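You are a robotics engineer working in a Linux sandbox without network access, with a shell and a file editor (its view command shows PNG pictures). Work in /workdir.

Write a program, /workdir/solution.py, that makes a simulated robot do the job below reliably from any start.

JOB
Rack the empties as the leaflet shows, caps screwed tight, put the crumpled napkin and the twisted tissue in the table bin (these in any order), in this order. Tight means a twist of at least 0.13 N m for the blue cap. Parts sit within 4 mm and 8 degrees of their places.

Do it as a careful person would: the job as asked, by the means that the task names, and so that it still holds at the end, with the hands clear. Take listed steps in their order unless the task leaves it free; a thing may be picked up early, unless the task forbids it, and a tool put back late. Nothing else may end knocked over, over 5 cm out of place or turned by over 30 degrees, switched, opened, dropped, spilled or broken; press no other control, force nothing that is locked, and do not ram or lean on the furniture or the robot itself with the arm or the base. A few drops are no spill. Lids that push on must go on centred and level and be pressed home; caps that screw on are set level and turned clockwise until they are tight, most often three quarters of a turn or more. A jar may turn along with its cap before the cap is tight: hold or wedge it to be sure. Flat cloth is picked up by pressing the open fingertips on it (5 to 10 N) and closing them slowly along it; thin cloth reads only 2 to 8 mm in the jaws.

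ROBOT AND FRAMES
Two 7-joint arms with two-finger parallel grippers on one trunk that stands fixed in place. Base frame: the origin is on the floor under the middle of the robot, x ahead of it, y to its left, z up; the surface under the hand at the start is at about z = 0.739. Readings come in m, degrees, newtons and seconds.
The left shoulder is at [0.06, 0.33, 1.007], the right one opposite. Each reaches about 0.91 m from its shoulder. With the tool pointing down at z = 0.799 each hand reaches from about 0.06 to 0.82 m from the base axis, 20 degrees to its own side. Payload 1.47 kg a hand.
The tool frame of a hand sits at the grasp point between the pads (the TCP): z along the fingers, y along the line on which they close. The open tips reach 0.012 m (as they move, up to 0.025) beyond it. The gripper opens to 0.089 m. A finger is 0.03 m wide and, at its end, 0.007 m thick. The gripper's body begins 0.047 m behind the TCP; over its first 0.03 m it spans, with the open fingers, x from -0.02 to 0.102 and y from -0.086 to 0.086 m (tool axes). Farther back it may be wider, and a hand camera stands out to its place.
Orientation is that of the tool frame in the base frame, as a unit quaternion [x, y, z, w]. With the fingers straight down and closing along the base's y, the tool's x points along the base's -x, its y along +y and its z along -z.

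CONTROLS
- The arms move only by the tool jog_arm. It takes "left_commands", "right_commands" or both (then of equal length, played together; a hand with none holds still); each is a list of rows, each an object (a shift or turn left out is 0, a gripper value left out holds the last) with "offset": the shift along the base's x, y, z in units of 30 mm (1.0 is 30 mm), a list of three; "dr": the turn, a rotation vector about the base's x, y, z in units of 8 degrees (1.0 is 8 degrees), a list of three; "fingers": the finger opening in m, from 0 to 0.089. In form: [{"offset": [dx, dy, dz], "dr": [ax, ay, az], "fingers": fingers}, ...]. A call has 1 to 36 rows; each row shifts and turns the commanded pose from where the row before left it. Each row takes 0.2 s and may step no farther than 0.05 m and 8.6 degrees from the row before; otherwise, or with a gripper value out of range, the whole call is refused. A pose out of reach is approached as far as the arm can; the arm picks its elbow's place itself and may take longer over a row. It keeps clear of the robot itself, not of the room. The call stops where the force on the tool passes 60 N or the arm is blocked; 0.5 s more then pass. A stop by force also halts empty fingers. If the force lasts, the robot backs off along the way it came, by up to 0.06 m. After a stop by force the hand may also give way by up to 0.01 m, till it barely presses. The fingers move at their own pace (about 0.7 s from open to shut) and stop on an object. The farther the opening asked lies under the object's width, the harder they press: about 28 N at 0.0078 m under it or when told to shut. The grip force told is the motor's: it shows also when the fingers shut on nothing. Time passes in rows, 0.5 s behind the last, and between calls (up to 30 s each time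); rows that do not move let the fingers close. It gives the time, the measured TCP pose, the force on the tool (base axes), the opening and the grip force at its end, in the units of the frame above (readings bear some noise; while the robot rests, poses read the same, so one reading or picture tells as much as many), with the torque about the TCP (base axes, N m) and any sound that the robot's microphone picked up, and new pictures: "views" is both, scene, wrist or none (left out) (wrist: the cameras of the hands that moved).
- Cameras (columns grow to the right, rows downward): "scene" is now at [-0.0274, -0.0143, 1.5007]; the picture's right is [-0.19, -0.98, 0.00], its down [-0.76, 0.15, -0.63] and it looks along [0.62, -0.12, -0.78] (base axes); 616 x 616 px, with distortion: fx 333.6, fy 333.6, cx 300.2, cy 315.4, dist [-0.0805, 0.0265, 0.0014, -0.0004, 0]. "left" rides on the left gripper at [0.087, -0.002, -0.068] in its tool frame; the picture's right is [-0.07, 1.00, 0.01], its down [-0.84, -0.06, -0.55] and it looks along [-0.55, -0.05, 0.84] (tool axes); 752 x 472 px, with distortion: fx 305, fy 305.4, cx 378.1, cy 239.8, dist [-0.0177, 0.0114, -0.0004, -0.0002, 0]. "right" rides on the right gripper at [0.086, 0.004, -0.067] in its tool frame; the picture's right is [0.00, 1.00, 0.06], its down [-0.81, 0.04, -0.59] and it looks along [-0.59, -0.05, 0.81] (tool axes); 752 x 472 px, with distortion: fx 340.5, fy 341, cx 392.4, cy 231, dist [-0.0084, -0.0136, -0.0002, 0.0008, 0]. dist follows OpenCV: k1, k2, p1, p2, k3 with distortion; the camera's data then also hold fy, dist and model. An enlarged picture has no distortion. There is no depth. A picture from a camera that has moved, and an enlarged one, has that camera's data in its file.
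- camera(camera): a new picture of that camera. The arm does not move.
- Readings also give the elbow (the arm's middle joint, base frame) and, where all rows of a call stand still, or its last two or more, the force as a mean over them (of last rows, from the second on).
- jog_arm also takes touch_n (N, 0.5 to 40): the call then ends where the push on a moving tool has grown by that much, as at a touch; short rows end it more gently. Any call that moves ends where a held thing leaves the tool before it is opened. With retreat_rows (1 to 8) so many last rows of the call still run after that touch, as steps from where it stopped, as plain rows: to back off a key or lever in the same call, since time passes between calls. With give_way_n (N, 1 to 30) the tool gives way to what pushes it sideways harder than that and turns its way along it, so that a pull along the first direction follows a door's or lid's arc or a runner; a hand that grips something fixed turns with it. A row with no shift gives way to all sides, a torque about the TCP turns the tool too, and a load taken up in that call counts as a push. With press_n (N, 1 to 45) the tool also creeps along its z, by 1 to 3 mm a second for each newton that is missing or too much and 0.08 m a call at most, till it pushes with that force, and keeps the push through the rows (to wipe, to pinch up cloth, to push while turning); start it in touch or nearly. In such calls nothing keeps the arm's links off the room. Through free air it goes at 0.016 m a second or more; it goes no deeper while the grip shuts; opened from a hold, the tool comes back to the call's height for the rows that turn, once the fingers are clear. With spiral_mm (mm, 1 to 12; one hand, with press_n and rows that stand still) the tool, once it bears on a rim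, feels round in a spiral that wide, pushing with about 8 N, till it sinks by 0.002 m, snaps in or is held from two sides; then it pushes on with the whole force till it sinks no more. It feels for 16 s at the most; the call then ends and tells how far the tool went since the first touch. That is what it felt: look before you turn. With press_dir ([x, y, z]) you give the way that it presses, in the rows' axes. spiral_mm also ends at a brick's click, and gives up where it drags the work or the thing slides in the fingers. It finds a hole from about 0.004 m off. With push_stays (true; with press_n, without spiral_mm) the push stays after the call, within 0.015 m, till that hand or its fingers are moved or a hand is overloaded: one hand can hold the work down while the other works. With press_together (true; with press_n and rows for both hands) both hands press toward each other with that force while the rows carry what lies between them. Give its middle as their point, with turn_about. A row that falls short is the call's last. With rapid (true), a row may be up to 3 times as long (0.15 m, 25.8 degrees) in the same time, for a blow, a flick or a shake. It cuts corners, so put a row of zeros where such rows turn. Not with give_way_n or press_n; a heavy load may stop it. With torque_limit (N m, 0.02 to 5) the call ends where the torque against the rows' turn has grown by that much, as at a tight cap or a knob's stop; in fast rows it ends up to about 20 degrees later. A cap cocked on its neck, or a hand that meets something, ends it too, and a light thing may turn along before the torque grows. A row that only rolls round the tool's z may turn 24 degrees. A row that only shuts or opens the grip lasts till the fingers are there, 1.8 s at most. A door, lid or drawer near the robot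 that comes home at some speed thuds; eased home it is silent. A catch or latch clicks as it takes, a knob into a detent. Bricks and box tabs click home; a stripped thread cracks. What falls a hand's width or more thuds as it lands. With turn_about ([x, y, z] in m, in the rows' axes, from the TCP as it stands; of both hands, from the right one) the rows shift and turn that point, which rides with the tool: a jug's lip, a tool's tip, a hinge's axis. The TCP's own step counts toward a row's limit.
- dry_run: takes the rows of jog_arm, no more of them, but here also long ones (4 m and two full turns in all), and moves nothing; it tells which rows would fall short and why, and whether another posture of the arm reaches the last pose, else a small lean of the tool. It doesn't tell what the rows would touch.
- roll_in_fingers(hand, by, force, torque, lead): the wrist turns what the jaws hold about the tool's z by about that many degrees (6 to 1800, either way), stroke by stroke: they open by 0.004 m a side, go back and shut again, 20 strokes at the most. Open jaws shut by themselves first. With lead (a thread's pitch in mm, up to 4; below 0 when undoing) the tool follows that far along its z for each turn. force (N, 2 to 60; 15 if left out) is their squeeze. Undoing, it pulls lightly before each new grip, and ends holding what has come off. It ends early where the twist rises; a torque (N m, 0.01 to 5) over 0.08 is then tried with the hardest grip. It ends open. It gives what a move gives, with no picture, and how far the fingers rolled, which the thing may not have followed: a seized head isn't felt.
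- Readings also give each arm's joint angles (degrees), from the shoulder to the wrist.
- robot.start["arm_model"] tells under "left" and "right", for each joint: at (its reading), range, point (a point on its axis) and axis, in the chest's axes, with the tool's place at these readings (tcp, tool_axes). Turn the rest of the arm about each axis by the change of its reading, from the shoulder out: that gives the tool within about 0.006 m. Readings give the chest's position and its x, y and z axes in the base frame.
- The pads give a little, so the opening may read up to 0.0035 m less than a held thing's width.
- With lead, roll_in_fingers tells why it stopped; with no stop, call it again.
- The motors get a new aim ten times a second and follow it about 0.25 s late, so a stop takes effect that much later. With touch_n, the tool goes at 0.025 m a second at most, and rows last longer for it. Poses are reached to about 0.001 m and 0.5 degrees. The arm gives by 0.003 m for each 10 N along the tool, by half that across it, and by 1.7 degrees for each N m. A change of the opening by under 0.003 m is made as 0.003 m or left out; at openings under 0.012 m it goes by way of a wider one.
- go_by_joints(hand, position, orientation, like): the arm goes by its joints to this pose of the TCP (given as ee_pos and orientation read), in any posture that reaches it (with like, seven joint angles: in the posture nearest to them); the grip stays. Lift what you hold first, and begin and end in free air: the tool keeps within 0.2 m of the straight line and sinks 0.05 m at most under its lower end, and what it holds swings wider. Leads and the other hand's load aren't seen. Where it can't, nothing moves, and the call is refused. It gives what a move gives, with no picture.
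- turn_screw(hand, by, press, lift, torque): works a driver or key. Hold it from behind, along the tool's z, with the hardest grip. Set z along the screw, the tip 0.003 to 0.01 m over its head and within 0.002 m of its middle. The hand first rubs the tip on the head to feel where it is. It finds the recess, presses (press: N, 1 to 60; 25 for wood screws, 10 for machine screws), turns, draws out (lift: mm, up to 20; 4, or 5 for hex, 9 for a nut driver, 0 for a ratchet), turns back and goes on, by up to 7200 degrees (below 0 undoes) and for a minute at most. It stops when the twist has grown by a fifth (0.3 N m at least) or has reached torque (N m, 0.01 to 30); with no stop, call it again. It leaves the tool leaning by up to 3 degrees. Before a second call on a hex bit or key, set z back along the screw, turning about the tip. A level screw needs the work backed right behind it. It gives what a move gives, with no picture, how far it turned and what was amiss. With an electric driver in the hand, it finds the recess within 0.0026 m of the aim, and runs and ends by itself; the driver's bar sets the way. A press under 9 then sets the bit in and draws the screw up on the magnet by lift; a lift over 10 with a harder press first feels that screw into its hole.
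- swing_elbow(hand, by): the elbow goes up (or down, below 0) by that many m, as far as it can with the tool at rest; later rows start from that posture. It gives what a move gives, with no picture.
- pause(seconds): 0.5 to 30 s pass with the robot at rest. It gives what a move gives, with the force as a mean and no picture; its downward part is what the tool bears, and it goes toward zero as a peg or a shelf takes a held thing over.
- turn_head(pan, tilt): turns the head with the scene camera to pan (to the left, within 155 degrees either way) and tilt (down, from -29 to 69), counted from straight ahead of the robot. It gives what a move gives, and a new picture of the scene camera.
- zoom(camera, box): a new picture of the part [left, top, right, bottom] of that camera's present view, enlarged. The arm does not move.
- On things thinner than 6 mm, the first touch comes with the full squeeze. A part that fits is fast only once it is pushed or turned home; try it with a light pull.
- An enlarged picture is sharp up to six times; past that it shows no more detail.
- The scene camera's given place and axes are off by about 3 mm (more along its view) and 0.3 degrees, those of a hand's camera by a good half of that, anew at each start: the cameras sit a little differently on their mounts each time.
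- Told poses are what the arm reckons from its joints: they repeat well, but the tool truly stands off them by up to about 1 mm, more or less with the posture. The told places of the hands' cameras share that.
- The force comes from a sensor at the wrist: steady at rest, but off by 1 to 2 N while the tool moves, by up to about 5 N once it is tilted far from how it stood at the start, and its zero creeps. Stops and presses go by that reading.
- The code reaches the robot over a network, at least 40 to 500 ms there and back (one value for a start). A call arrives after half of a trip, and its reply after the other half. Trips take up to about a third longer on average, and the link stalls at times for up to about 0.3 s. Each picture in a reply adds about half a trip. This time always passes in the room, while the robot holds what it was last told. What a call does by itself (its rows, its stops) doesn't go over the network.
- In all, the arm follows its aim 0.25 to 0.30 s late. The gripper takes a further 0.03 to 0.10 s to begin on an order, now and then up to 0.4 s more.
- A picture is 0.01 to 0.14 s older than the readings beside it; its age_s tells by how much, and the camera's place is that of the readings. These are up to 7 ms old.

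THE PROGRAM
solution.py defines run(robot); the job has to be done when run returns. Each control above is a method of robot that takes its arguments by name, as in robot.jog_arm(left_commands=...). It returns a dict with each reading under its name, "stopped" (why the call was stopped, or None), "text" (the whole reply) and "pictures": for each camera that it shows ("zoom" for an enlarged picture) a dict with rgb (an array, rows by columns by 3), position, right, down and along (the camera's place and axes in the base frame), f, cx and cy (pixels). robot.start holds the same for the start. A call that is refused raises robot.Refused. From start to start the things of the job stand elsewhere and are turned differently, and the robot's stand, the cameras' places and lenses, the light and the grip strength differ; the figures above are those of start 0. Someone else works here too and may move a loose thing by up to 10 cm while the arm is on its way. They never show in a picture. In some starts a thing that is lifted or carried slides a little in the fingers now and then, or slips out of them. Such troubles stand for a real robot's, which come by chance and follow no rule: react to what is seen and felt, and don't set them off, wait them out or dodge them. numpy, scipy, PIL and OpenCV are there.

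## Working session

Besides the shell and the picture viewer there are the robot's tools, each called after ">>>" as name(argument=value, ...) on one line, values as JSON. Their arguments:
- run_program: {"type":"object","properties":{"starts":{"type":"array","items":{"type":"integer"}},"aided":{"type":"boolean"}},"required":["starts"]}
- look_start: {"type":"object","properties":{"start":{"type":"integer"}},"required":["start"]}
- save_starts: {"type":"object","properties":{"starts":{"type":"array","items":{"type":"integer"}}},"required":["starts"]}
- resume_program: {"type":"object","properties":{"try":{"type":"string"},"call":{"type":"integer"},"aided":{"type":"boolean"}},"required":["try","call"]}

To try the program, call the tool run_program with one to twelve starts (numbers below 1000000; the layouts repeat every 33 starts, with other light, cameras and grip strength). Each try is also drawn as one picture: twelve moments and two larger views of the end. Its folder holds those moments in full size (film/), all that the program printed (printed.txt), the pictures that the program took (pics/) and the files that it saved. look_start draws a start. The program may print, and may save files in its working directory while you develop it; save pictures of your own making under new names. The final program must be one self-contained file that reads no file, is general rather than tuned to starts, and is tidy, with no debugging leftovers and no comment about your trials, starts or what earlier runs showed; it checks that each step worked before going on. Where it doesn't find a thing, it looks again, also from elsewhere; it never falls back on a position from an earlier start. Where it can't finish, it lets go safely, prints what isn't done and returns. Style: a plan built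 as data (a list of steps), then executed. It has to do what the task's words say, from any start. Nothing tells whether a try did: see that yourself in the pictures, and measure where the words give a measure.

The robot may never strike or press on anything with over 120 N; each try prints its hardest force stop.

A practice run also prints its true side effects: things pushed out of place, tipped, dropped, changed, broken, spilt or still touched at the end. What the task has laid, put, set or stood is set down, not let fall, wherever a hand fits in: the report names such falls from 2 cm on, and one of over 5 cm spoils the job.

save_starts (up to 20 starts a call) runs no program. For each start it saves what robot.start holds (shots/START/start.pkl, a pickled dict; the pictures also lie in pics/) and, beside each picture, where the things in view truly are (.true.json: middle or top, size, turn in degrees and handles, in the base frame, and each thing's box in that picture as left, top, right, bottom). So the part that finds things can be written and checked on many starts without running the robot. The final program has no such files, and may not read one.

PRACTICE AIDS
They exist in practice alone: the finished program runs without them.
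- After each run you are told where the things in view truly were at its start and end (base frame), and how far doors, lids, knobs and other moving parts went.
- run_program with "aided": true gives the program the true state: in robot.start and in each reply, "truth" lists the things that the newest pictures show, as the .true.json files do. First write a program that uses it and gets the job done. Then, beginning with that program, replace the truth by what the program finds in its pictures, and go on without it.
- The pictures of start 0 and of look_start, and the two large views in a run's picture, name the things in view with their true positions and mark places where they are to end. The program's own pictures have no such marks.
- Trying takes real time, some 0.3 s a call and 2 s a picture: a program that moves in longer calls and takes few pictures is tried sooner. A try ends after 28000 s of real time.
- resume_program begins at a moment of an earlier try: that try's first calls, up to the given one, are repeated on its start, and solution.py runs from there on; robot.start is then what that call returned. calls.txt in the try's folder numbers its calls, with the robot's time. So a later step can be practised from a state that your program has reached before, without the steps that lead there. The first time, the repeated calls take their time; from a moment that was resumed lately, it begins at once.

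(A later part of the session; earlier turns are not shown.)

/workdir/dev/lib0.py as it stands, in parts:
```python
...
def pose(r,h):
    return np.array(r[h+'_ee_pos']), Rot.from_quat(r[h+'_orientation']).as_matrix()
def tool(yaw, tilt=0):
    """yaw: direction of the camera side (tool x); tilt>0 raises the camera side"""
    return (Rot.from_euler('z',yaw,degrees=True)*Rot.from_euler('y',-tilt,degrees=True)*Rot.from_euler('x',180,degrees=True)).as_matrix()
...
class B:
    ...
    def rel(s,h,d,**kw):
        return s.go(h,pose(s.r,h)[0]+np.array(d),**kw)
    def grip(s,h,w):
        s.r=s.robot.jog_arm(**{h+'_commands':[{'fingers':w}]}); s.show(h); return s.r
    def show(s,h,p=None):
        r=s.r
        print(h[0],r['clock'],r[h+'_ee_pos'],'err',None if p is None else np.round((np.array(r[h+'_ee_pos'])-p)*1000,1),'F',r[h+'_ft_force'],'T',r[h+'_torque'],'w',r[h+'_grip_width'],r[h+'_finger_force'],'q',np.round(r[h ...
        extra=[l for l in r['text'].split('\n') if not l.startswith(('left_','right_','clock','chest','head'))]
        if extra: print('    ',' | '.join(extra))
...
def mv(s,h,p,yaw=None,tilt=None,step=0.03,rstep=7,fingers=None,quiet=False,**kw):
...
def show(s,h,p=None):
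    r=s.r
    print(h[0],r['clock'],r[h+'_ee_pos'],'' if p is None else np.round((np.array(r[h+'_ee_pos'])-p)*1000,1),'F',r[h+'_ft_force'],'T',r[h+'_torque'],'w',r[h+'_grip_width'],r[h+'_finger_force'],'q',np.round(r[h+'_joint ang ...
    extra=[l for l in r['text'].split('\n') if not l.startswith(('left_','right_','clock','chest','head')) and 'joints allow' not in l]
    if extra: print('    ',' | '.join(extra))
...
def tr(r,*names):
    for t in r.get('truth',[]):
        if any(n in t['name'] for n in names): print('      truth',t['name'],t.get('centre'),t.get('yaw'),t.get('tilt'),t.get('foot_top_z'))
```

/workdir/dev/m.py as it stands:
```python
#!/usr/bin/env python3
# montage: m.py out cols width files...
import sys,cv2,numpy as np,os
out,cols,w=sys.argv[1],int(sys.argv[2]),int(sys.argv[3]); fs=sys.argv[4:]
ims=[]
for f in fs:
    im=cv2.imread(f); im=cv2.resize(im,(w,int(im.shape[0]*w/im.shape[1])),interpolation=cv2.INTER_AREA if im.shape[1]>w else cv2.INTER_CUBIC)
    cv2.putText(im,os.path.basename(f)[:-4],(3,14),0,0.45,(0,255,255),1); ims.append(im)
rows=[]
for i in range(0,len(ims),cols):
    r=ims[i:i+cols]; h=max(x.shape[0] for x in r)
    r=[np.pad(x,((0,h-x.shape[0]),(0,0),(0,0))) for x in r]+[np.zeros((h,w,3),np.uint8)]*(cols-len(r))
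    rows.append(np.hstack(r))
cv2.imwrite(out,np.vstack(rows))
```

View /workdir/out/a.png

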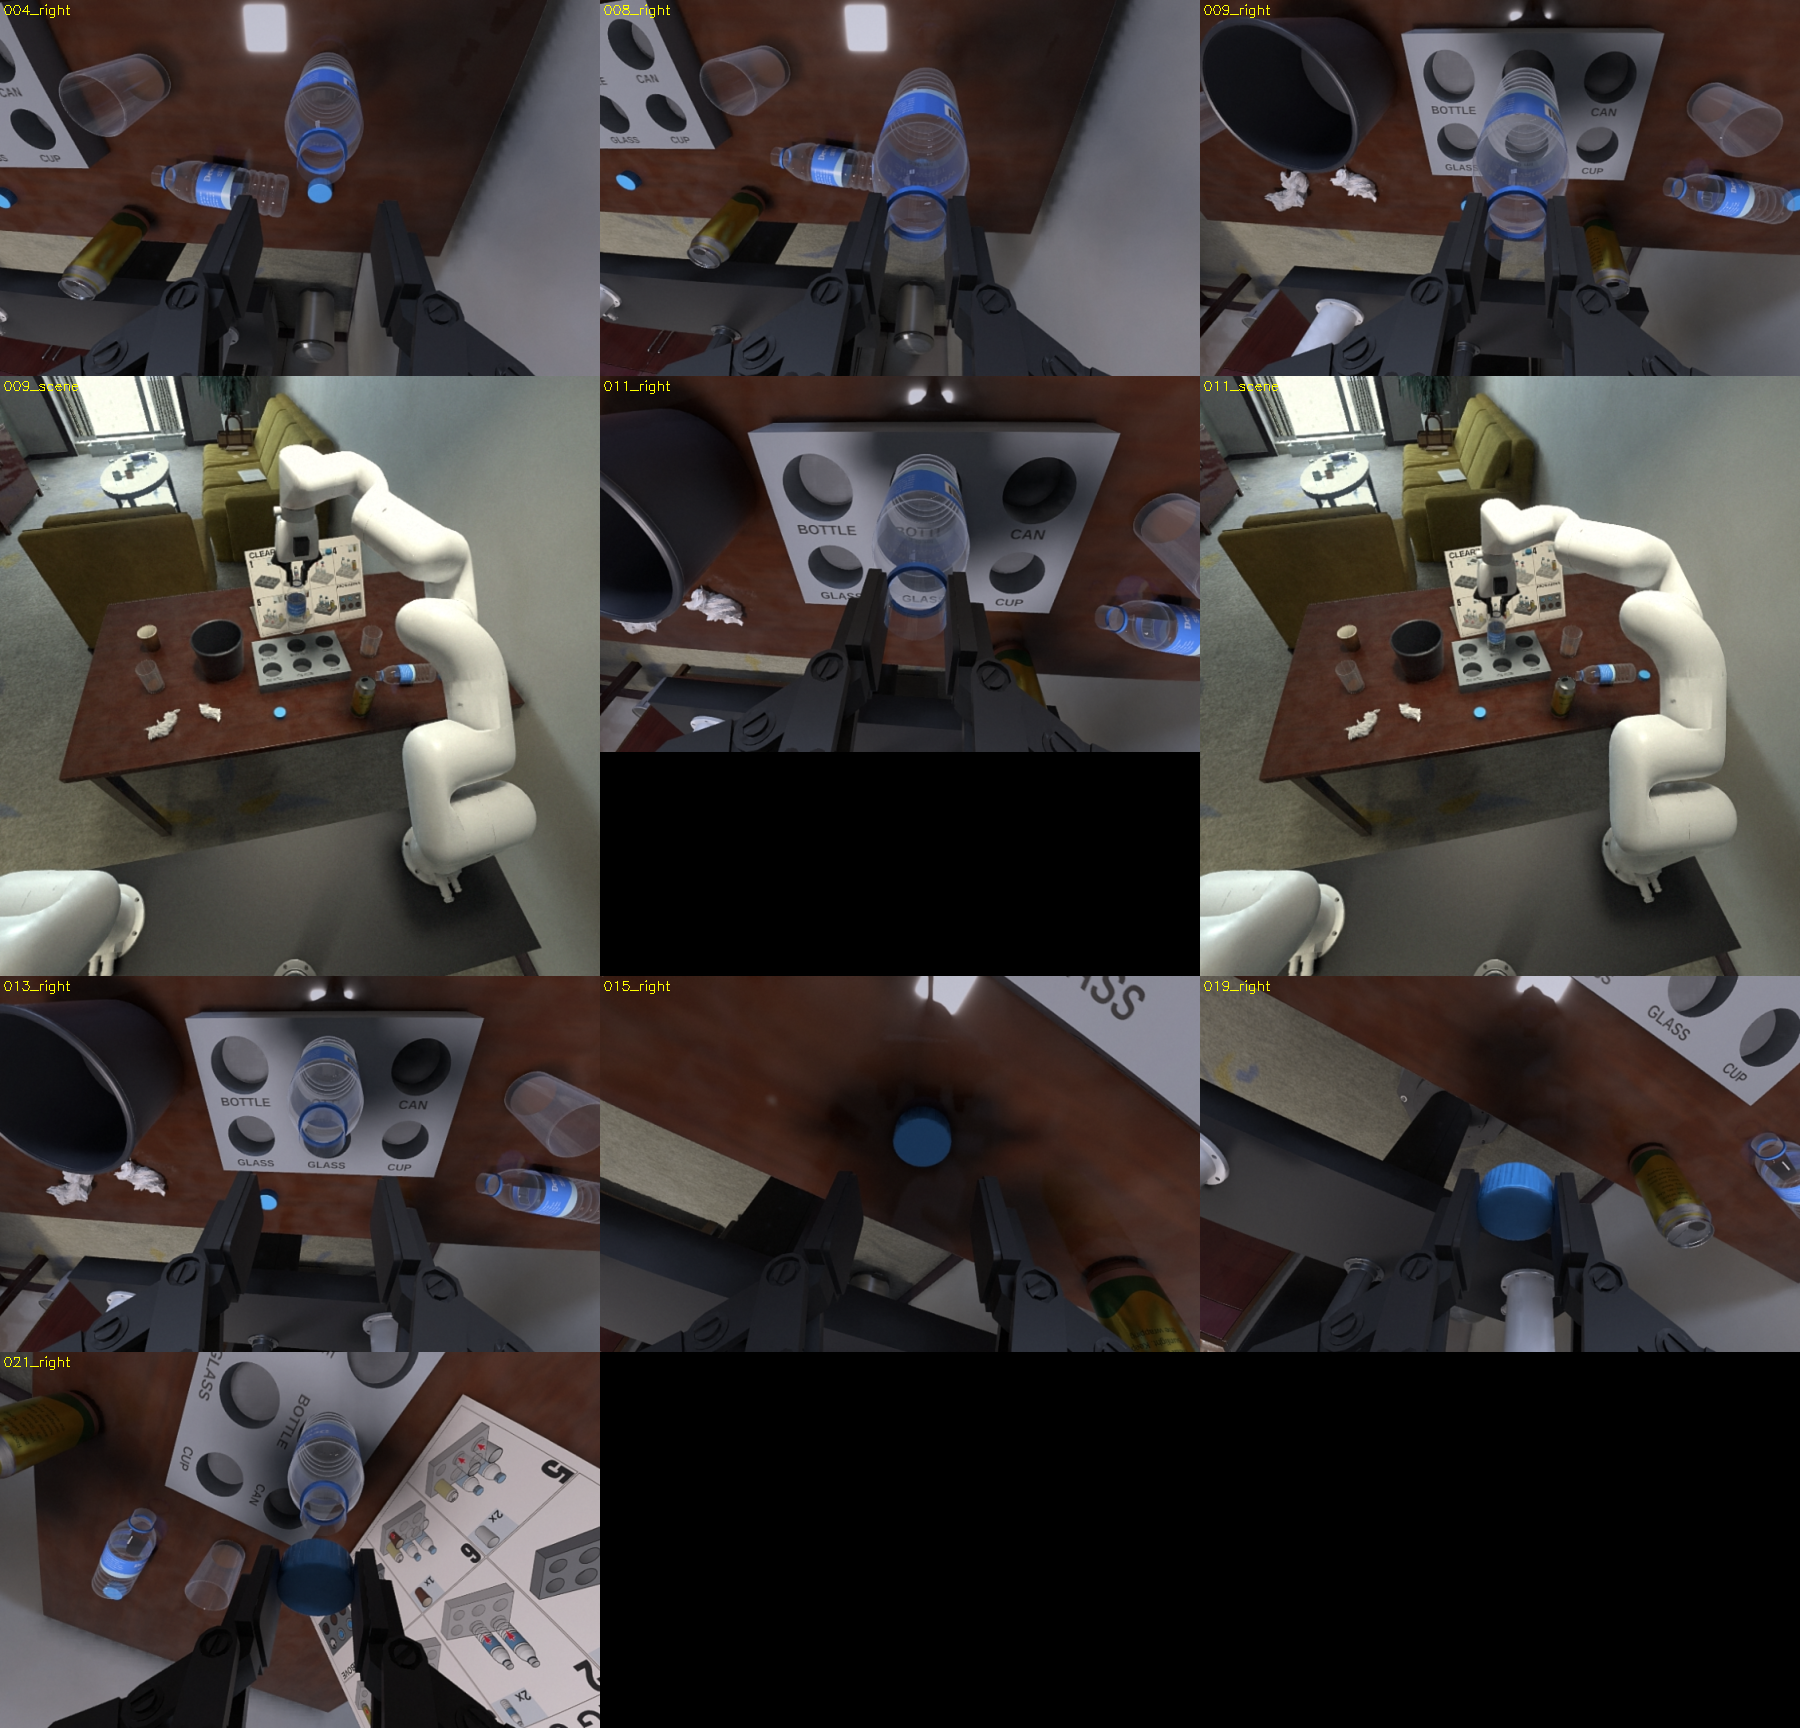

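```bash
cd /workdir; cat > solution.py <<'EOF'
import sys; sys.path.insert(0,'/workdir/dev')
from lib0 import *
def run(robot):
    b=B(robot); h='right'; Z=0.7392
    H=[0.695,-0.160]
    b.mv(h,[*H,0.955],120,quiet=True); b.mv(h,[*H,0.952],120)
    b.mv(h,[*H,0.925],touch_n=4,step=0.002,views='wrist'); tr(b.r,'bottle','cap')
    for i in range(14):
        b.r=robot.jog_arm(right_commands=[{'dr':[0,0,-5/8]}]*4,press_n=5,torque_limit=0.2,views='wrist' if i%3==2 else 'none'); b.show(h)
        tr(b.r,'bottle','cap')
EOF
```

```text
(no output)
```

>>> resume_program(try="runs/006_start0", call=21, aided=true)

```text
refused: call: 1 to 17 in that try
```

>>> resume_program(try="runs/006_start0", call=17, aided=true)

```text
start 0: the program ran to its end; ended at 67 s after 17 calls; force stops 0; side effects: clr cap is still touched; picture: runs/007_start0/film.png
truly, at the start (base frame, m): drained bottle middle [0.659, -0.593, 0.826], turned -93.0 degrees; drained bottle middle [0.528, -0.457, 0.765], turned 178.0 degrees; drained can middle [0.439, -0.288, 0.807], turned -79.0 degrees; used tumbler middle [0.643, 0.282, 0.784], turned 72.0 degrees; used tumbler middle [0.659, -0.391, 0.784], turned 79.0 degrees; paper cup middle [0.818, 0.302, 0.776], turned 97.0 degrees; blue cap middle [0.513, -0.587, 0.747], turned 82.0 degrees; blue cap middle [0.474, -0.07, 0.747], turned -14.0 degrees; crumpled napkin middle [0.488, 0.242, 0.753]; twisted tissue middle [0.511, 0.12, 0.751]; table bin middle [0.687, 0.074, 0.803], turned 106.0 degrees; clearing caddy middle [0.649, -0.161, 0.759], turned -89.0 degrees
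truly, at the end (base frame, m): drained bottle middle [0.696, -0.16, 0.832], turned -103.0 degrees; drained bottle middle [0.528, -0.457, 0.765], turned 178.0 degrees; drained can middle [0.439, -0.288, 0.807], turned -79.0 degrees; used tumbler middle [0.643, 0.282, 0.784], turned 72.0 degrees; used tumbler middle [0.659, -0.391, 0.784], turned 79.0 degrees; paper cup middle [0.818, 0.302, 0.776], turned 97.0 degrees; blue cap middle [0.513, -0.587, 0.747], turned 82.0 degrees; blue cap middle [0.695, -0.161, 0.916], turned 156.0 degrees; crumpled napkin middle [0.488, 0.242, 0.753]; twisted tissue middle [0.511, 0.12, 0.751]; clearing caddy middle [0.649, -0.161, 0.759], turned -89.0 degrees; leaflet middle [0.899, -0.24, 0.862], turned -84.0 degrees; table bin middle [0.687, 0.074, 0.803], turned 106.0 degrees
7, 0.747] 82.0 0 [0.739, 0.754]
      truth blue cap [0.695, -0.161, 0.917] -84.0 0 [0.909, 0.924]
r 59.4 [0.6954, -0.1599, 0.9365]  F [0.1, 0.6, 4.1] T [0.08, 0.06, 0.0] w 0.0325 28.1 q [4, 42, 19, 64, -13, 76, 81] 
      truth drained bottle [0.696, -0.16, 0.832] -100.0 0 [0.745, 0.919]
      truth drained bottle [0.528, -0.457, 0.765] 178.0 92 [0.728, 0.802]
      truth blue cap [0.513, -0.587, 0.747] 82.0 0 [0.739, 0.754]
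      truth blue cap [0.695, -0.16, 0.917] -104.0 0 [0.909, 0.924]
r 60.8 [0.6964, -0.1607, 0.9362]  F [-0.2, -0.2, 5.6] T [-0.02, 0.04, 0.01] w 0.0325 28.3 q [6, 41, 15, 64, -10, 76, 100] 
      truth drained bottle [0.696, -0.16, 0.832] -101.0 0 [0.745, 0.919]
      truth drained bottle [0.528, -0.457, 0.765] 178.0 92 [0.728, 0.802]
      truth blue cap [0.513, -0.587, 0.747] 82.0 0 [0.739, 0.754]
      truth blue cap [0.696, -0.161, 0.916] -124.0 0 [0.909, 0.924]
r 62.3 [0.696, -0.1607, 0.9361]  F [-0.4, 0.2, 5.2] T [-0.01, 0.09, 0.02] w 0.0325 27.7 q [8, 41, 11, 65, -7, 75, 118] 
      truth drained bottle [0.696, -0.16, 0.832] -102.0 0 [0.745, 0.919]
      truth drained bottle [0.528, -0.457, 0.765] 178.0 92 [0.728, 0.802]
      truth blue cap [0.513, -0.587, 0.747] 82.0 0 [0.739, 0.754]
      truth blue cap [0.696, -0.161, 0.916] -144.0 0 [0.909, 0.924]
r 63.7 [0.6954, -0.1606, 0.9358]  F [-0.2, 0.1, 4.8] T [-0.01, 0.08, 0.01] w 0.0325 27.9 q [10, 40, 7, 65, -5, 74, 137] 
      truth drained bottle [0.696, -0.16, 0.832] -102.0 0 [0.745, 0.919]
      truth drained bottle [0.528, -0.457, 0.765] 178.0 92 [0.728, 0.802]
      truth blue cap [0.513, -0.587, 0.747] 82.0 0 [0.739, 0.754]
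      truth blue cap [0.695, -0.161, 0.916] -164.0 0 [0.908, 0.924]
r 65.2 [0.6958, -0.16, 0.9358]  F [-0.4, 0.2, 4.9] T [0.06, 0.09, 0.01] w 0.0325 27.7 q [13, 40, 3, 65, -2, 75, 156] 
      truth drained bottle [0.696, -0.16, 0.832] -103.0 0 [0.745, 0.918]
      truth drained bottle [0.528, -0.457, 0.765] 178.0 92 [0.728, 0.802]
      truth blue cap [0.513, -0.587, 0.747] 82.0 0 [0.739, 0.754]
      truth blue cap [0.696, -0.16, 0.916] 176.0 0 [0.908, 0.923]
r 66.5 [0.6958, -0.1605, 0.9357]  F [-0.4, 0.1, 5.0] T [-0.01, 0.1, 0.01] w 0.0325 28.0 q [15, 40, 0, 65, 0, 74, 175] 
      truth drained bottle [0.696, -0.16, 0.832] -103.0 0 [0.745, 0.918]
      truth drained bottle [0.528, -0.457, 0.765] 178.0 92 [0.728, 0.802]
      truth blue cap [0.513, -0.587, 0.747] 82.0 0 [0.739, 0.754]
      truth blue cap [0.696, -0.161, 0.916] 156.0 0 [0.908, 0.923]
```

```bash
cd /workdir; cat runs/006_start0/calls.txt | tail -5; d=$(ls -d runs/* | tail -1); echo $d; cut -c1-260 $d/printed.txt | grep -v 'model\|0.528, -0.457\|0.513, -0.587'
```

```text
13 32.6 s jog_arm
14 35.4 s jog_arm
15 36.6 s jog_arm
16 38.8 s jog_arm
17 42.0 s jog_arm
runs/007_start0
r 44.0 [0.6956, -0.16, 0.9527] [0.6 0.  0.7] F [0.2, -0.3, 0.4] T [0.03, 0.01, 0.0] w 0.0325 27.7 q [-11, 50, 50, 60, -36, 84, -89] 
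r 46.7 [0.6951, -0.1598, 0.9379] [ 0.1  0.2 12.9] F [-0.1, -0.1, 0.9] T [0.01, 0.02, 0.0] w 0.0325 27.6 q [-12, 51, 52, 62, -38, 83, -88] stopped in row 11 (right hand): the force on the tool changed by as much as was asked; the commanded pose now lies on the 
     stopped in row 11 (right hand): the force on the tool changed by as much as was asked; the commanded pose now lies on the row's line, as far along as the tool got
      truth drained bottle [0.695, -0.16, 0.832] -93.0 0 [0.745, 0.919]
      truth blue cap [0.695, -0.16, 0.918] 76.0 0 [0.91, 0.926]
r 48.2 [0.6953, -0.1601, 0.9377]  F [-0.6, -0.1, 4.6] T [-0.03, 0.09, 0.02] w 0.0325 28.1 q [-11, 50, 49, 62, -35, 82, -69] 
      truth drained bottle [0.695, -0.16, 0.832] -94.0 0 [0.745, 0.919]
      truth blue cap [0.695, -0.16, 0.918] 56.0 0 [0.91, 0.925]
r 49.5 [0.6955, -0.1602, 0.9375]  F [-0.6, 0.0, 5.0] T [-0.02, 0.12, 0.01] w 0.0325 28.3 q [-10, 48, 45, 62, -32, 81, -50] 
      truth drained bottle [0.695, -0.16, 0.832] -95.0 0 [0.745, 0.919]
      truth blue cap [0.695, -0.16, 0.918] 36.0 0 [0.91, 0.925]
r 51.0 [0.6951, -0.16, 0.9373]  F [0.0, 0.0, 4.4] T [-0.01, 0.01, 0.0] w 0.0325 28.1 q [-8, 47, 42, 63, -29, 80, -32] 
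      truth drained bottle [0.695, -0.16, 0.832] -95.0 0 [0.745, 0.918]
      truth blue cap [0.695, -0.16, 0.917] 16.0 0 [0.91, 0.925]
r 52.4 [0.6958, -0.1604, 0.9374]  F [-0.6, 0.0, 4.5] T [-0.04, 0.13, 0.01] w 0.0325 27.6 q [-6, 46, 38, 63, -26, 79, -13] 
      truth drained bottle [0.695, -0.16, 0.832] -96.0 0 [0.745, 0.919]
      truth blue cap [0.695, -0.16, 0.917] -4.0 0 [0.91, 0.925]
r 53.8 [0.6957, -0.1604, 0.9372]  F [-0.6, 0.1, 6.0] T [-0.05, 0.15, 0.01] w 0.0325 28.1 q [-5, 45, 34, 64, -24, 78, 6] 
      truth drained bottle [0.695, -0.16, 0.832] -97.0 0 [0.745, 0.918]
      truth blue cap [0.695, -0.16, 0.917] -24.0 0 [0.909, 0.925]
r 55.2 [0.6958, -0.16, 0.9371]  F [-0.7, 0.0, 5.5] T [-0.03, 0.16, 0.01] w 0.0325 28.3 q [-3, 44, 30, 64, -21, 77, 25] 
      truth drained bottle [0.696, -0.16, 0.832] -98.0 0 [0.745, 0.918]
      truth blue cap [0.696, -0.16, 0.917] -44.0 0 [0.909, 0.925]
r 56.6 [0.6957, -0.1605, 0.9369]  F [0.0, 0.3, 4.5] T [0.01, 0.02, 0.02] w 0.0325 28.3 q [-1, 43, 26, 64, -18, 76, 44] 
      truth drained bottle [0.696, -0.16, 0.832] -98.0 0 [0.745, 0.919]
      truth blue cap [0.695, -0.16, 0.917] -64.0 0 [0.909, 0.924]
r 58.0 [0.6954, -0.1603, 0.9367]  F [0.2, 0.1, 3.7] T [-0.02, 0.01, 0.01] w 0.0325 28.4 q [1, 42, 23, 64, -15, 76, 62] 
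      truth drained bottle [0.696, -0.16, 0.832] -99.0 0 [0.745, 0.919]
      truth blue cap [0.695, -0.161, 0.917] -84.0 0 [0.909, 0.924]
r 59.4 [0.6954, -0.1599, 0.9365]  F [0.1, 0.6, 4.1] T [0.08, 0.06, 0.0] w 0.0325 28.1 q [4, 42, 19, 64, -13, 76, 81] 
      truth drained bottle [0.696, -0.16, 0.832] -100.0 0 [0.745, 0.919]
      truth blue cap [0.695, -0.16, 0.917] -104.0 0 [0.909, 0.924]
r 60.8 [0.6964, -0.1607, 0.9362]  F [-0.2, -0.2, 5.6] T [-0.02, 0.04, 0.01] w 0.0325 28.3 q [6, 41, 15, 64, -10, 76, 100] 
      truth drained bottle [0.696, -0.16, 0.832] -101.0 0 [0.745, 0.919]
      truth blue cap [0.696, -0.161, 0.916] -124.0 0 [0.909, 0.924]
r 62.3 [0.696, -0.1607, 0.9361]  F [-0.4, 0.2, 5.2] T [-0.01, 0.09, 0.02] w 0.0325 27.7 q [8, 41, 11, 65, -7, 75, 118] 
      truth drained bottle [0.696, -0.16, 0.832] -102.0 0 [0.745, 0.919]
      truth blue cap [0.696, -0.161, 0.916] -144.0 0 [0.909, 0.924]
r 63.7 [0.6954, -0.1606, 0.9358]  F [-0.2, 0.1, 4.8] T [-0.01, 0.08, 0.01] w 0.0325 27.9 q [10, 40, 7, 65, -5, 74, 137] 
      truth drained bottle [0.696, -0.16, 0.832] -102.0 0 [0.745, 0.919]
      truth blue cap [0.695, -0.161, 0.916] -164.0 0 [0.908, 0.924]
r 65.2 [0.6958, -0.16, 0.9358]  F [-0.4, 0.2, 4.9] T [0.06, 0.09, 0.01] w 0.0325 27.7 q [13, 40, 3, 65, -2, 75, 156] 
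      truth drained bottle [0.696, -0.16, 0.832] -103.0 0 [0.745, 0.918]
      truth blue cap [0.696, -0.16, 0.916] 176.0 0 [0.908, 0.923]
r 66.5 [0.6958, -0.1605, 0.9357]  F [-0.4, 0.1, 5.0] T [-0.01, 0.1, 0.01] w 0.0325 28.0 q [15, 40, 0, 65, 0, 74, 175] 
      truth drained bottle [0.696, -0.16, 0.832] -103.0 0 [0.745, 0.918]
      truth blue cap [0.696, -0.161, 0.916] 156.0 0 [0.908, 0.923]
```

```bash
cd /workdir; tail -2 runs/007_start0/calls.txt; cat >> dev/lib0.py <<'EOF'
import builtins
_log=open('log.txt','a') if __import__('os').path.exists('.link') else None
def print(*a,**k):
    builtins.print(*a,**k,file=_log,flush=True)
def near(r,name,xy,d=0.04):
    c=[t for t in r.get('truth',[]) if name in t['name'] and 'centre' in t and np.hypot(t['centre'][0]-xy[0],t['centre'][1]-xy[1])<d]
    return (c[0]['centre'],c[0].get('yaw'),c[0].get('tilt')) if c else None
EOF
cat > dev/last <<'EOF'
#!/bin/bash
d=$(ls -d /workdir/runs/* | tail -1); echo $d; cut -c1-${1:-230} $d/log.txt | grep -v '^     model\|^     stopped in row'
EOF
chmod +x dev/last
cat > solution.py <<'EOF'
import sys; sys.path.insert(0,'/workdir/dev')
from lib0 import *
def run(robot):
    b=B(robot); h='right'; Z=0.7392
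    H=[0.695,-0.160]
    b.grip(h,0.045)
    p=pose(b.r,h)[0]
    b.mv(h,p+[0,0,0.0005],120); b.grip(h,0.02)
    for i,f in enumerate([5,5,5,5,5,5,5,10,10,20,20,30,30]):
        b.r=robot.jog_arm(right_commands=[{'dr':[0,0,-5/8]}]*4,press_n=f,torque_limit=0.3); b.show(h)
        print('    ',f,near(b.r,'bottle',H),near(b.r,'cap',H),near(b.r,'caddy',H,0.2))
EOF
```

```text
33 65.2 s jog_arm
34 66.5 s jog_arm
```

>>> resume_program(try="runs/007_start0", call=34, aided=true)

```text
start 0: the program ran to its end; ended at 96 s after 17 calls; force stops 0; side effects: clr cap is still touched; picture: runs/008_start0/film.png
truly, at the start (base frame, m): drained bottle middle [0.659, -0.593, 0.826], turned -93.0 degrees; drained bottle middle [0.528, -0.457, 0.765], turned 178.0 degrees; drained can middle [0.439, -0.288, 0.807], turned -79.0 degrees; used tumbler middle [0.643, 0.282, 0.784], turned 72.0 degrees; used tumbler middle [0.659, -0.391, 0.784], turned 79.0 degrees; paper cup middle [0.818, 0.302, 0.776], turned 97.0 degrees; blue cap middle [0.513, -0.587, 0.747], turned 82.0 degrees; blue cap middle [0.474, -0.07, 0.747], turned -14.0 degrees; crumpled napkin middle [0.488, 0.242, 0.753]; twisted tissue middle [0.511, 0.12, 0.751]; table bin middle [0.687, 0.074, 0.803], turned 106.0 degrees; clearing caddy middle [0.649, -0.161, 0.759], turned -89.0 degrees
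truly, at the end (base frame, m): drained bottle middle [0.695, -0.158, 0.832], turned -134.0 degrees; drained bottle middle [0.528, -0.457, 0.765], turned 178.0 degrees; drained can middle [0.439, -0.288, 0.807], turned -79.0 degrees; used tumbler middle [0.643, 0.282, 0.784], turned 72.0 degrees; used tumbler middle [0.659, -0.391, 0.784], turned 79.0 degrees; paper cup middle [0.818, 0.302, 0.776], turned 97.0 degrees; blue cap middle [0.696, -0.158, 0.915], turned -55.0 degrees; crumpled napkin middle [0.488, 0.242, 0.753]; twisted tissue middle [0.511, 0.12, 0.751]; clearing caddy middle [0.649, -0.161, 0.759], turned -89.0 degrees; leaflet middle [0.899, -0.24, 0.862], turned -84.0 degrees; table bin middle [0.687, 0.074, 0.803], turned 106.0 degrees
```

```bash
cd /workdir; dev/last
```

```text
/workdir/runs/008_start0
r 68.0 [0.6958, -0.1608, 0.9356]  F [0.0, 0.1, 0.2] T [-0.01, -0.01, 0.0] w 0.0447 0.2 q [15, 40, 0, 65, 0, 75, 175] 
r 77.2 [0.6951, -0.1608, 0.9314] [-0.7  0.  -4.7] F [0.1, 0.2, 0.2] T [-0.02, 0.02, 0.0] w 0.0447 0.1 q [-10, 49, 45, 63, -33, 80, -90] 
r 78.4 [0.6952, -0.1605, 0.9323]  F [0.0, 0.0, 0.2] T [0.01, 0.01, 0.0] w 0.0328 27.6 q [-10, 48, 45, 63, -33, 80, -90] 
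r 79.8 [0.6954, -0.1598, 0.9317]  F [-0.5, -0.5, 5.0] T [-0.05, 0.16, 0.01] w 0.0328 28.1 q [-8, 48, 42, 63, -30, 79, -71] 
     5 ([0.695, -0.16, 0.832], -104.0, 0) ([0.695, -0.16, 0.916], 136.0, 0) ([0.649, -0.161, 0.759], -89.0, 0)
r 81.2 [0.6956, -0.1598, 0.9315]  F [-0.4, 0.2, 4.0] T [0.05, 0.1, 0.02] w 0.0328 28.2 q [-7, 46, 38, 63, -27, 79, -53] 
     5 ([0.695, -0.16, 0.832], -105.0, 0) ([0.695, -0.16, 0.915], 116.0, 0) ([0.649, -0.161, 0.759], -89.0, 0)
r 82.6 [0.6957, -0.1599, 0.9314]  F [-0.6, -0.1, 5.4] T [0.02, 0.13, 0.02] w 0.0328 27.7 q [-5, 45, 34, 64, -24, 78, -34] 
     5 ([0.696, -0.16, 0.832], -105.0, 0) ([0.695, -0.16, 0.915], 96.0, 0) ([0.649, -0.161, 0.759], -89.0, 0)
r 84.0 [0.6953, -0.1596, 0.9312]  F [-0.1, 0.0, 4.8] T [0.05, 0.06, 0.01] w 0.0328 27.9 q [-3, 44, 31, 64, -21, 77, -15] 
     5 ([0.695, -0.16, 0.832], -106.0, 0) ([0.695, -0.159, 0.915], 76.0, 0) ([0.649, -0.161, 0.759], -89.0, 0)
r 85.4 [0.6957, -0.1595, 0.9309]  F [-0.3, 0.0, 5.0] T [0.03, 0.1, 0.01] w 0.0328 27.8 q [-1, 43, 27, 65, -18, 76, 4] 
     5 ([0.695, -0.16, 0.832], -107.0, 0) ([0.695, -0.159, 0.915], 56.0, 0) ([0.649, -0.161, 0.759], -89.0, 0)
r 86.8 [0.696, -0.1597, 0.9308]  F [-0.5, 0.4, 4.3] T [0.12, 0.04, 0.02] w 0.0328 27.4 q [1, 43, 23, 65, -16, 75, 22] 
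     5 ([0.696, -0.16, 0.832], -108.0, 0) ([0.696, -0.159, 0.915], 36.0, 0) ([0.649, -0.161, 0.759], -89.0, 0)
r 88.2 [0.6959, -0.1597, 0.9307]  F [0.1, 0.4, 4.1] T [0.1, 0.01, 0.02] w 0.0328 28.7 q [3, 42, 20, 65, -13, 75, 42] 
     5 ([0.695, -0.16, 0.832], -108.0, 0) ([0.695, -0.159, 0.915], 16.0, 0) ([0.649, -0.161, 0.759], -89.0, 0)
r 89.6 [0.6968, -0.1594, 0.9308]  F [-0.6, -0.5, 10.1] T [-0.02, 0.09, 0.02] w 0.0328 27.9 q [6, 42, 16, 64, -11, 75, 60] 
     10 ([0.696, -0.16, 0.832], -109.0, 0) ([0.697, -0.159, 0.914], -4.0, 0) ([0.649, -0.161, 0.759], -89.0, 0)
r 91.0 [0.6967, -0.1596, 0.9306]  F [-0.9, -0.2, 10.2] T [-0.05, 0.08, 0.06] w 0.0328 27.6 q [8, 41, 12, 65, -8, 74, 79] 
     10 ([0.696, -0.159, 0.832], -112.0, 0) ([0.697, -0.159, 0.914], -24.0, 0) ([0.649, -0.161, 0.759], -89.0, 0)
r 93.1 [0.6966, -0.1595, 0.9308]  F [-0.7, -0.4, 1.2] T [-0.07, 0.15, 0.0] w 0.0328 27.7 q [10, 41, 9, 65, -6, 74, 94] stopped in row 4 (right hand): the torque grew by the amount asked; the commanded pose is now the measured one
     20 ([0.696, -0.159, 0.832], -119.0, 0) ([0.697, -0.159, 0.914], -40.0, 0) ([0.649, -0.161, 0.759], -89.0, 0)
r 94.2 [0.6971, -0.1587, 0.9306]  F [-1.2, -0.4, 2.0] T [-0.02, 0.21, -0.01] w 0.0328 27.8 q [11, 41, 8, 64, -5, 74, 99] stopped in row 3 (right hand): the torque grew by the amount asked; the commanded pose is now the measured on
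     20 ([0.696, -0.158, 0.832], -125.0, 1) ([0.697, -0.158, 0.914], -46.0, 0) ([0.649, -0.161, 0.759], -89.0, 0)
r 95.3 [0.6962, -0.1577, 0.9305]  F [-0.3, -0.4, 1.1] T [-0.12, 0.07, -0.01] w 0.0328 27.9 q [11, 41, 6, 64, -4, 75, 104] stopped in row 3 (right hand): the torque grew by the amount asked; the commanded pose is now the measured o
     30 ([0.695, -0.158, 0.832], -130.0, 1) ([0.696, -0.158, 0.915], -51.0, 1) ([0.649, -0.161, 0.759], -89.0, 0)
r 96.3 [0.6964, -0.1578, 0.9305]  F [-0.6, -0.5, 1.9] T [-0.11, 0.11, -0.01] w 0.0328 28.0 q [12, 41, 5, 64, -4, 75, 108] stopped in row 3 (right hand): the torque grew by the amount asked; the commanded pose is now the measured o
     30 ([0.695, -0.158, 0.832], -134.0, 1) ([0.696, -0.158, 0.915], -55.0, 1) ([0.649, -0.161, 0.759], -89.0, 0)
```

```bash
cd /workdir
cat > solution.py <<'EOF'
import sys; sys.path.insert(0,'/workdir/dev')
from lib0 import *
def run(robot):
    b=B(robot); h='right'; Z=0.7392
    c=np.array([0.649,-0.161]); a=np.radians(-89); U=np.array([np.cos(a),np.sin(a)]); V=np.array([-np.sin(a),np.cos(a)])
    hole=lambda i,j: c+1.007*(0.09*i*U+(0.045 if j else -0.038)*V)
    b.grip(h,0.05); b.rel(h,[0,0,0.06])
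    # can
    b.mv(h,[0.439,-0.288,1.0],-90,fingers=0.075)
    b.mv(h,[0.439,-0.288,Z+0.135-0.005],touch_n=4)
    for w in (0.054,0.051,0.048,0.045): b.grip(h,w)
    b.rel(h,[0,0,0.12],views='wrist'); H=hole(1,1)
    b.mv(h,[*H,Z+0.25]); b.mv(h,[*H,Z+0.18]); b.mv(h,[*H,Z+0.12],touch_n=4,step=0.004,views='wrist'); print(near(b.r,'can',H))
    b.grip(h,0.066); b.rel(h,[0,0,0.12])
    # lying bottle, 45 deg from the mouth side, camera toward the base
    C=np.array([0.528,-0.457,0.765]); u=np.array([np.cos(np.radians(88)),np.sin(np.radians(88)),0])
    g=C+u*(0.115-0.0865); R=tool(-92,45)
    b.mv(h,g+[0,0,0.25],-92,0,fingers=0.08)
    b.mv(h,g-0.1*R[:,2]+[0,0,0.02],-92,45,views='both')
    b.mv(h,g+[0,0,0.004],touch_n=4)
    for w in (0.056,0.053,0.050,0.047): b.grip(h,w)
    b.rel(h,[0,0,0.2],views='both'); print(near(b.r,'bottle',C,0.1))
    b.mv(h,[0.55,-0.42,1.0],-92,-45,views='both'); print(near(b.r,'bottle',C,0.1))
    b.mv(h,[0.55,-0.35,1.08],-150,-45,views='both')
    H=hole(-1,1)
    b.mv(h,[0.6,-0.1,1.05],-150,-45,views='both')
    b.mv(h,[*H,Z+0.17],views='both'); print(H,near(b.r,'bottle',H,0.1))
    b.mv(h,[*H,Z+0.11],touch_n=4,step=0.004,views='both'); print(near(b.r,'bottle',H))
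EOF
```

```text
(no output)
```

>>> resume_program(try="runs/008_start0", call=51, aided=true)

```text
start 0: the program ran to its end; ended at 153 s after 27 calls; force stops 0; side effects: clr bottle is still touched; clr cap is still touched; picture: runs/009_start0/film.png
truly, at the start (base frame, m): drained bottle middle [0.659, -0.593, 0.826], turned -93.0 degrees; drained bottle middle [0.528, -0.457, 0.765], turned 178.0 degrees; drained can middle [0.439, -0.288, 0.807], turned -79.0 degrees; used tumbler middle [0.643, 0.282, 0.784], turned 72.0 degrees; used tumbler middle [0.659, -0.391, 0.784], turned 79.0 degrees; paper cup middle [0.818, 0.302, 0.776], turned 97.0 degrees; blue cap middle [0.513, -0.587, 0.747], turned 82.0 degrees; blue cap middle [0.474, -0.07, 0.747], turned -14.0 degrees; crumpled napkin middle [0.488, 0.242, 0.753]; twisted tissue middle [0.511, 0.12, 0.751]; table bin middle [0.687, 0.074, 0.803], turned 106.0 degrees; clearing caddy middle [0.649, -0.161, 0.759], turned -89.0 degrees
truly, at the end (base frame, m): drained bottle middle [0.694, -0.159, 0.832], turned -134.0 degrees; drained bottle middle [0.695, -0.067, 0.865], turned 44.0 degrees; used tumbler middle [0.643, 0.282, 0.784], turned 72.0 degrees; used tumbler middle [0.659, -0.391, 0.784], turned 79.0 degrees; paper cup middle [0.818, 0.302, 0.776], turned 97.0 degrees; blue cap middle [0.513, -0.587, 0.747], turned 82.0 degrees; blue cap middle [0.694, -0.158, 0.914], turned -55.0 degrees; crumpled napkin middle [0.488, 0.242, 0.753]; twisted tissue middle [0.511, 0.12, 0.751]; clearing caddy middle [0.649, -0.161, 0.759], turned -89.0 degrees; table bin middle [0.687, 0.074, 0.803], turned 106.0 degrees; leaflet middle [0.899, -0.24, 0.862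], turned -84.0 degrees
```

```bash
cd /workdir; dev/last; dev/m.py out/a.png 4 450 $(ls $(ls -d runs/* | tail -1)/pics/*.png | tail -n 16)
```

```text
/workdir/runs/009_start0
r 97.3 [0.6966, -0.158, 0.9304]  F [0.1, 0.0, 0.1] T [-0.01, 0.01, -0.01] w 0.05 0.0 q [12, 41, 5, 64, -4, 75, 108] 
r 98.3 [0.6967, -0.1576, 0.9902] [ 0.1  0.4 -0.2] F [0.4, -0.1, -0.3] T [0.01, 0.04, 0.0] w 0.05 0.1 q [13, 42, 5, 53, -4, 85, 108] 
r 101.1 [0.4383, -0.2876, 1.0003] [-0.7  0.4  0.3] F [0.2, -0.1, 0.2] T [0.02, 0.02, 0.0] w 0.0747 0.1 q [5, -18, 1, 130, 0, 68, 97] 
r 106.9 [0.4393, -0.288, 0.8693] [0.3 0.  0.1] F [0.0, -0.1, 0.3] T [0.02, 0.0, 0.01] w 0.0747 0.1 q [5, -8, 2, 144, 0, 45, 97] 
r 107.9 [0.4392, -0.288, 0.8693]  F [0.0, 0.0, 0.3] T [0.01, 0.01, 0.01] w 0.0535 0.0 q [5, -8, 2, 144, 0, 45, 96] 
r 109.3 [0.4392, -0.288, 0.8694]  F [0.0, 0.0, 0.4] T [0.01, 0.01, 0.01] w 0.0525 4.1 q [5, -8, 2, 144, 0, 45, 96] 
r 110.3 [0.4393, -0.288, 0.8695]  F [0.0, -0.1, 0.6] T [0.02, 0.01, 0.01] w 0.052 11.3 q [5, -8, 2, 144, 0, 45, 96] 
r 111.8 [0.4392, -0.288, 0.8697]  F [0.1, -0.1, 0.4] T [0.03, 0.0, 0.01] w 0.0512 16.3 q [5, -8, 2, 144, 0, 45, 96] 
r 113.2 [0.4388, -0.2884, 0.9894] [-0.4 -0.4 -0.3] F [-0.1, -0.2, 0.3] T [0.04, -0.02, -0.01] w 0.0512 15.7 q [4, -18, 2, 131, 0, 66, 96] 
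r 115.7 [0.6966, -0.2501, 0.9896] [0.7 0.7 0.4] F [0.2, 0.0, 0.5] T [0.0, 0.01, -0.01] w 0.0512 16.2 q [6, 36, 2, 63, -2, 81, 98] 
r 116.9 [0.6961, -0.2508, 0.919] [ 0.2  0.  -0.2] F [0.1, 0.0, 0.2] T [-0.01, 0.0, 0.0] w 0.0512 16.0 q [6, 37, 2, 74, -1, 70, 98] 
r 120.1 [0.696, -0.2506, 0.8759] [ 0.1  0.2 16.7] F [0.0, -0.2, 1.0] T [0.01, 0.04, 0.0] w 0.0512 15.9 q [6, 38, 2, 78, -1, 64, 98] stopped in row 13 (right hand): the force on the tool changed by as much as was asked; the command
([0.696, -0.251, 0.813], -79.0, 0)
r 121.1 [0.696, -0.2506, 0.8758]  F [0.1, 0.0, 0.2] T [0.0, 0.01, -0.01] w 0.0665 0.1 q [6, 38, 2, 78, -1, 64, 98] 
r 123.3 [0.696, -0.2506, 0.9949] [ 0.   0.  -0.9] F [0.0, 0.1, 0.1] T [-0.01, -0.01, 0.0] w 0.0665 0.0 q [6, 36, 1, 62, -1, 82, 98] 
r 126.5 [0.5288, -0.428, 1.0155] [-0.2  0.5  0.5] F [0.1, -0.1, 0.2] T [0.02, 0.01, -0.01] w 0.0805 0.0 q [-6, 0, -6, 108, 0, 71, 80] 
r 128.5 [0.5325, -0.3592, 0.8562] [ 1.  -1.4  0.5] F [0.5, -0.4, 0.6] T [0.06, 0.08, -0.04] w 0.0805 0.2 q [12, 19, 3, 118, -48, 68, 136] 
r 133.6 [0.5282, -0.4275, 0.7684] [-0.8  1.  -0.6] F [0.1, 0.0, 0.3] T [0.03, 0.04, -0.01] w 0.0805 0.0 q [8, 29, -3, 120, -57, 55, 141] 
r 134.8 [0.5282, -0.4274, 0.7685]  F [0.0, -0.2, 0.5] T [0.03, 0.05, -0.02] w 0.0565 0.7 q [8, 29, -3, 120, -57, 55, 141] 
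r 136.6 [0.5283, -0.4272, 0.7689]  F [-0.5, 1.4, 3.0] T [0.01, 0.06, 0.0] w 0.0545 4.8 q [8, 29, -3, 120, -57, 55, 141] 
r 137.6 [0.5281, -0.4272, 0.7691]  F [-1.0, 1.5, 3.6] T [0.0, 0.07, 0.01] w 0.0532 9.6 q [8, 29, -3, 121, -57, 55, 141] 
r 138.6 [0.5281, -0.4271, 0.7693]  F [-1.0, 1.4, 3.8] T [0.03, 0.08, 0.01] w 0.0512 10.5 q [8, 29, -3, 121, -57, 55, 141] 
r 140.7 [0.528, -0.4283, 0.9688] [-0.1 -1.2 -0.5] F [0.2, 0.1, 0.2] T [0.02, 0.06, -0.03] w 0.0512 10.9 q [8, 6, -1, 117, -47, 73, 120] 
([0.525, -0.459, 0.964], 179.0, 92)
r 144.0 [0.5498, -0.4209, 0.9999] [-0.2 -0.9 -0.1] F [-0.2, -0.2, 0.1] T [-0.01, -0.04, -0.01] w 0.0512 10.6 q [-18, 18, -12, 96, 42, 93, 53] 
([0.548, -0.416, 0.969], 102.0, 5)
r 146.5 [0.5494, -0.3496, 1.0802] [-0.6  0.4  0.2] F [-0.3, -0.1, -0.1] T [0.0, -0.02, 0.03] w 0.0512 10.1 q [-12, -21, 1, 134, 47, 39, 109] 
r 149.0 [0.6005, -0.0998, 1.049] [ 0.5  0.2 -1. ] F [-0.2, -0.2, -0.2] T [0.01, -0.03, 0.04] w 0.0512 10.0 q [-7, -4, 31, 127, 29, 13, 148] 
r 151.0 [0.6932, -0.0699, 0.9093] [ 0.5 -0.3  0.1] F [-0.4, 0.0, -0.1] T [-0.01, -0.05, 0.02] w 0.0512 10.4 q [6, 28, 19, 113, 10, -4, 158] 
[ 0.69272639 -0.06959295] ([0.694, -0.159, 0.832], -134.0, 0)
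r 152.9 [0.6925, -0.0699, 0.8967] [-0.2 -0.3 47.5] F [-0.2, -0.1, 0.9] T [-0.07, -0.04, 0.04] w 0.0512 10.2 q [6, 29, 19, 113, 11, -5, 157] stopped in row 6 (right hand): the force on the tool changed by as much as was asked; the 
([0.695, -0.067, 0.865], 44.0, 5)
```

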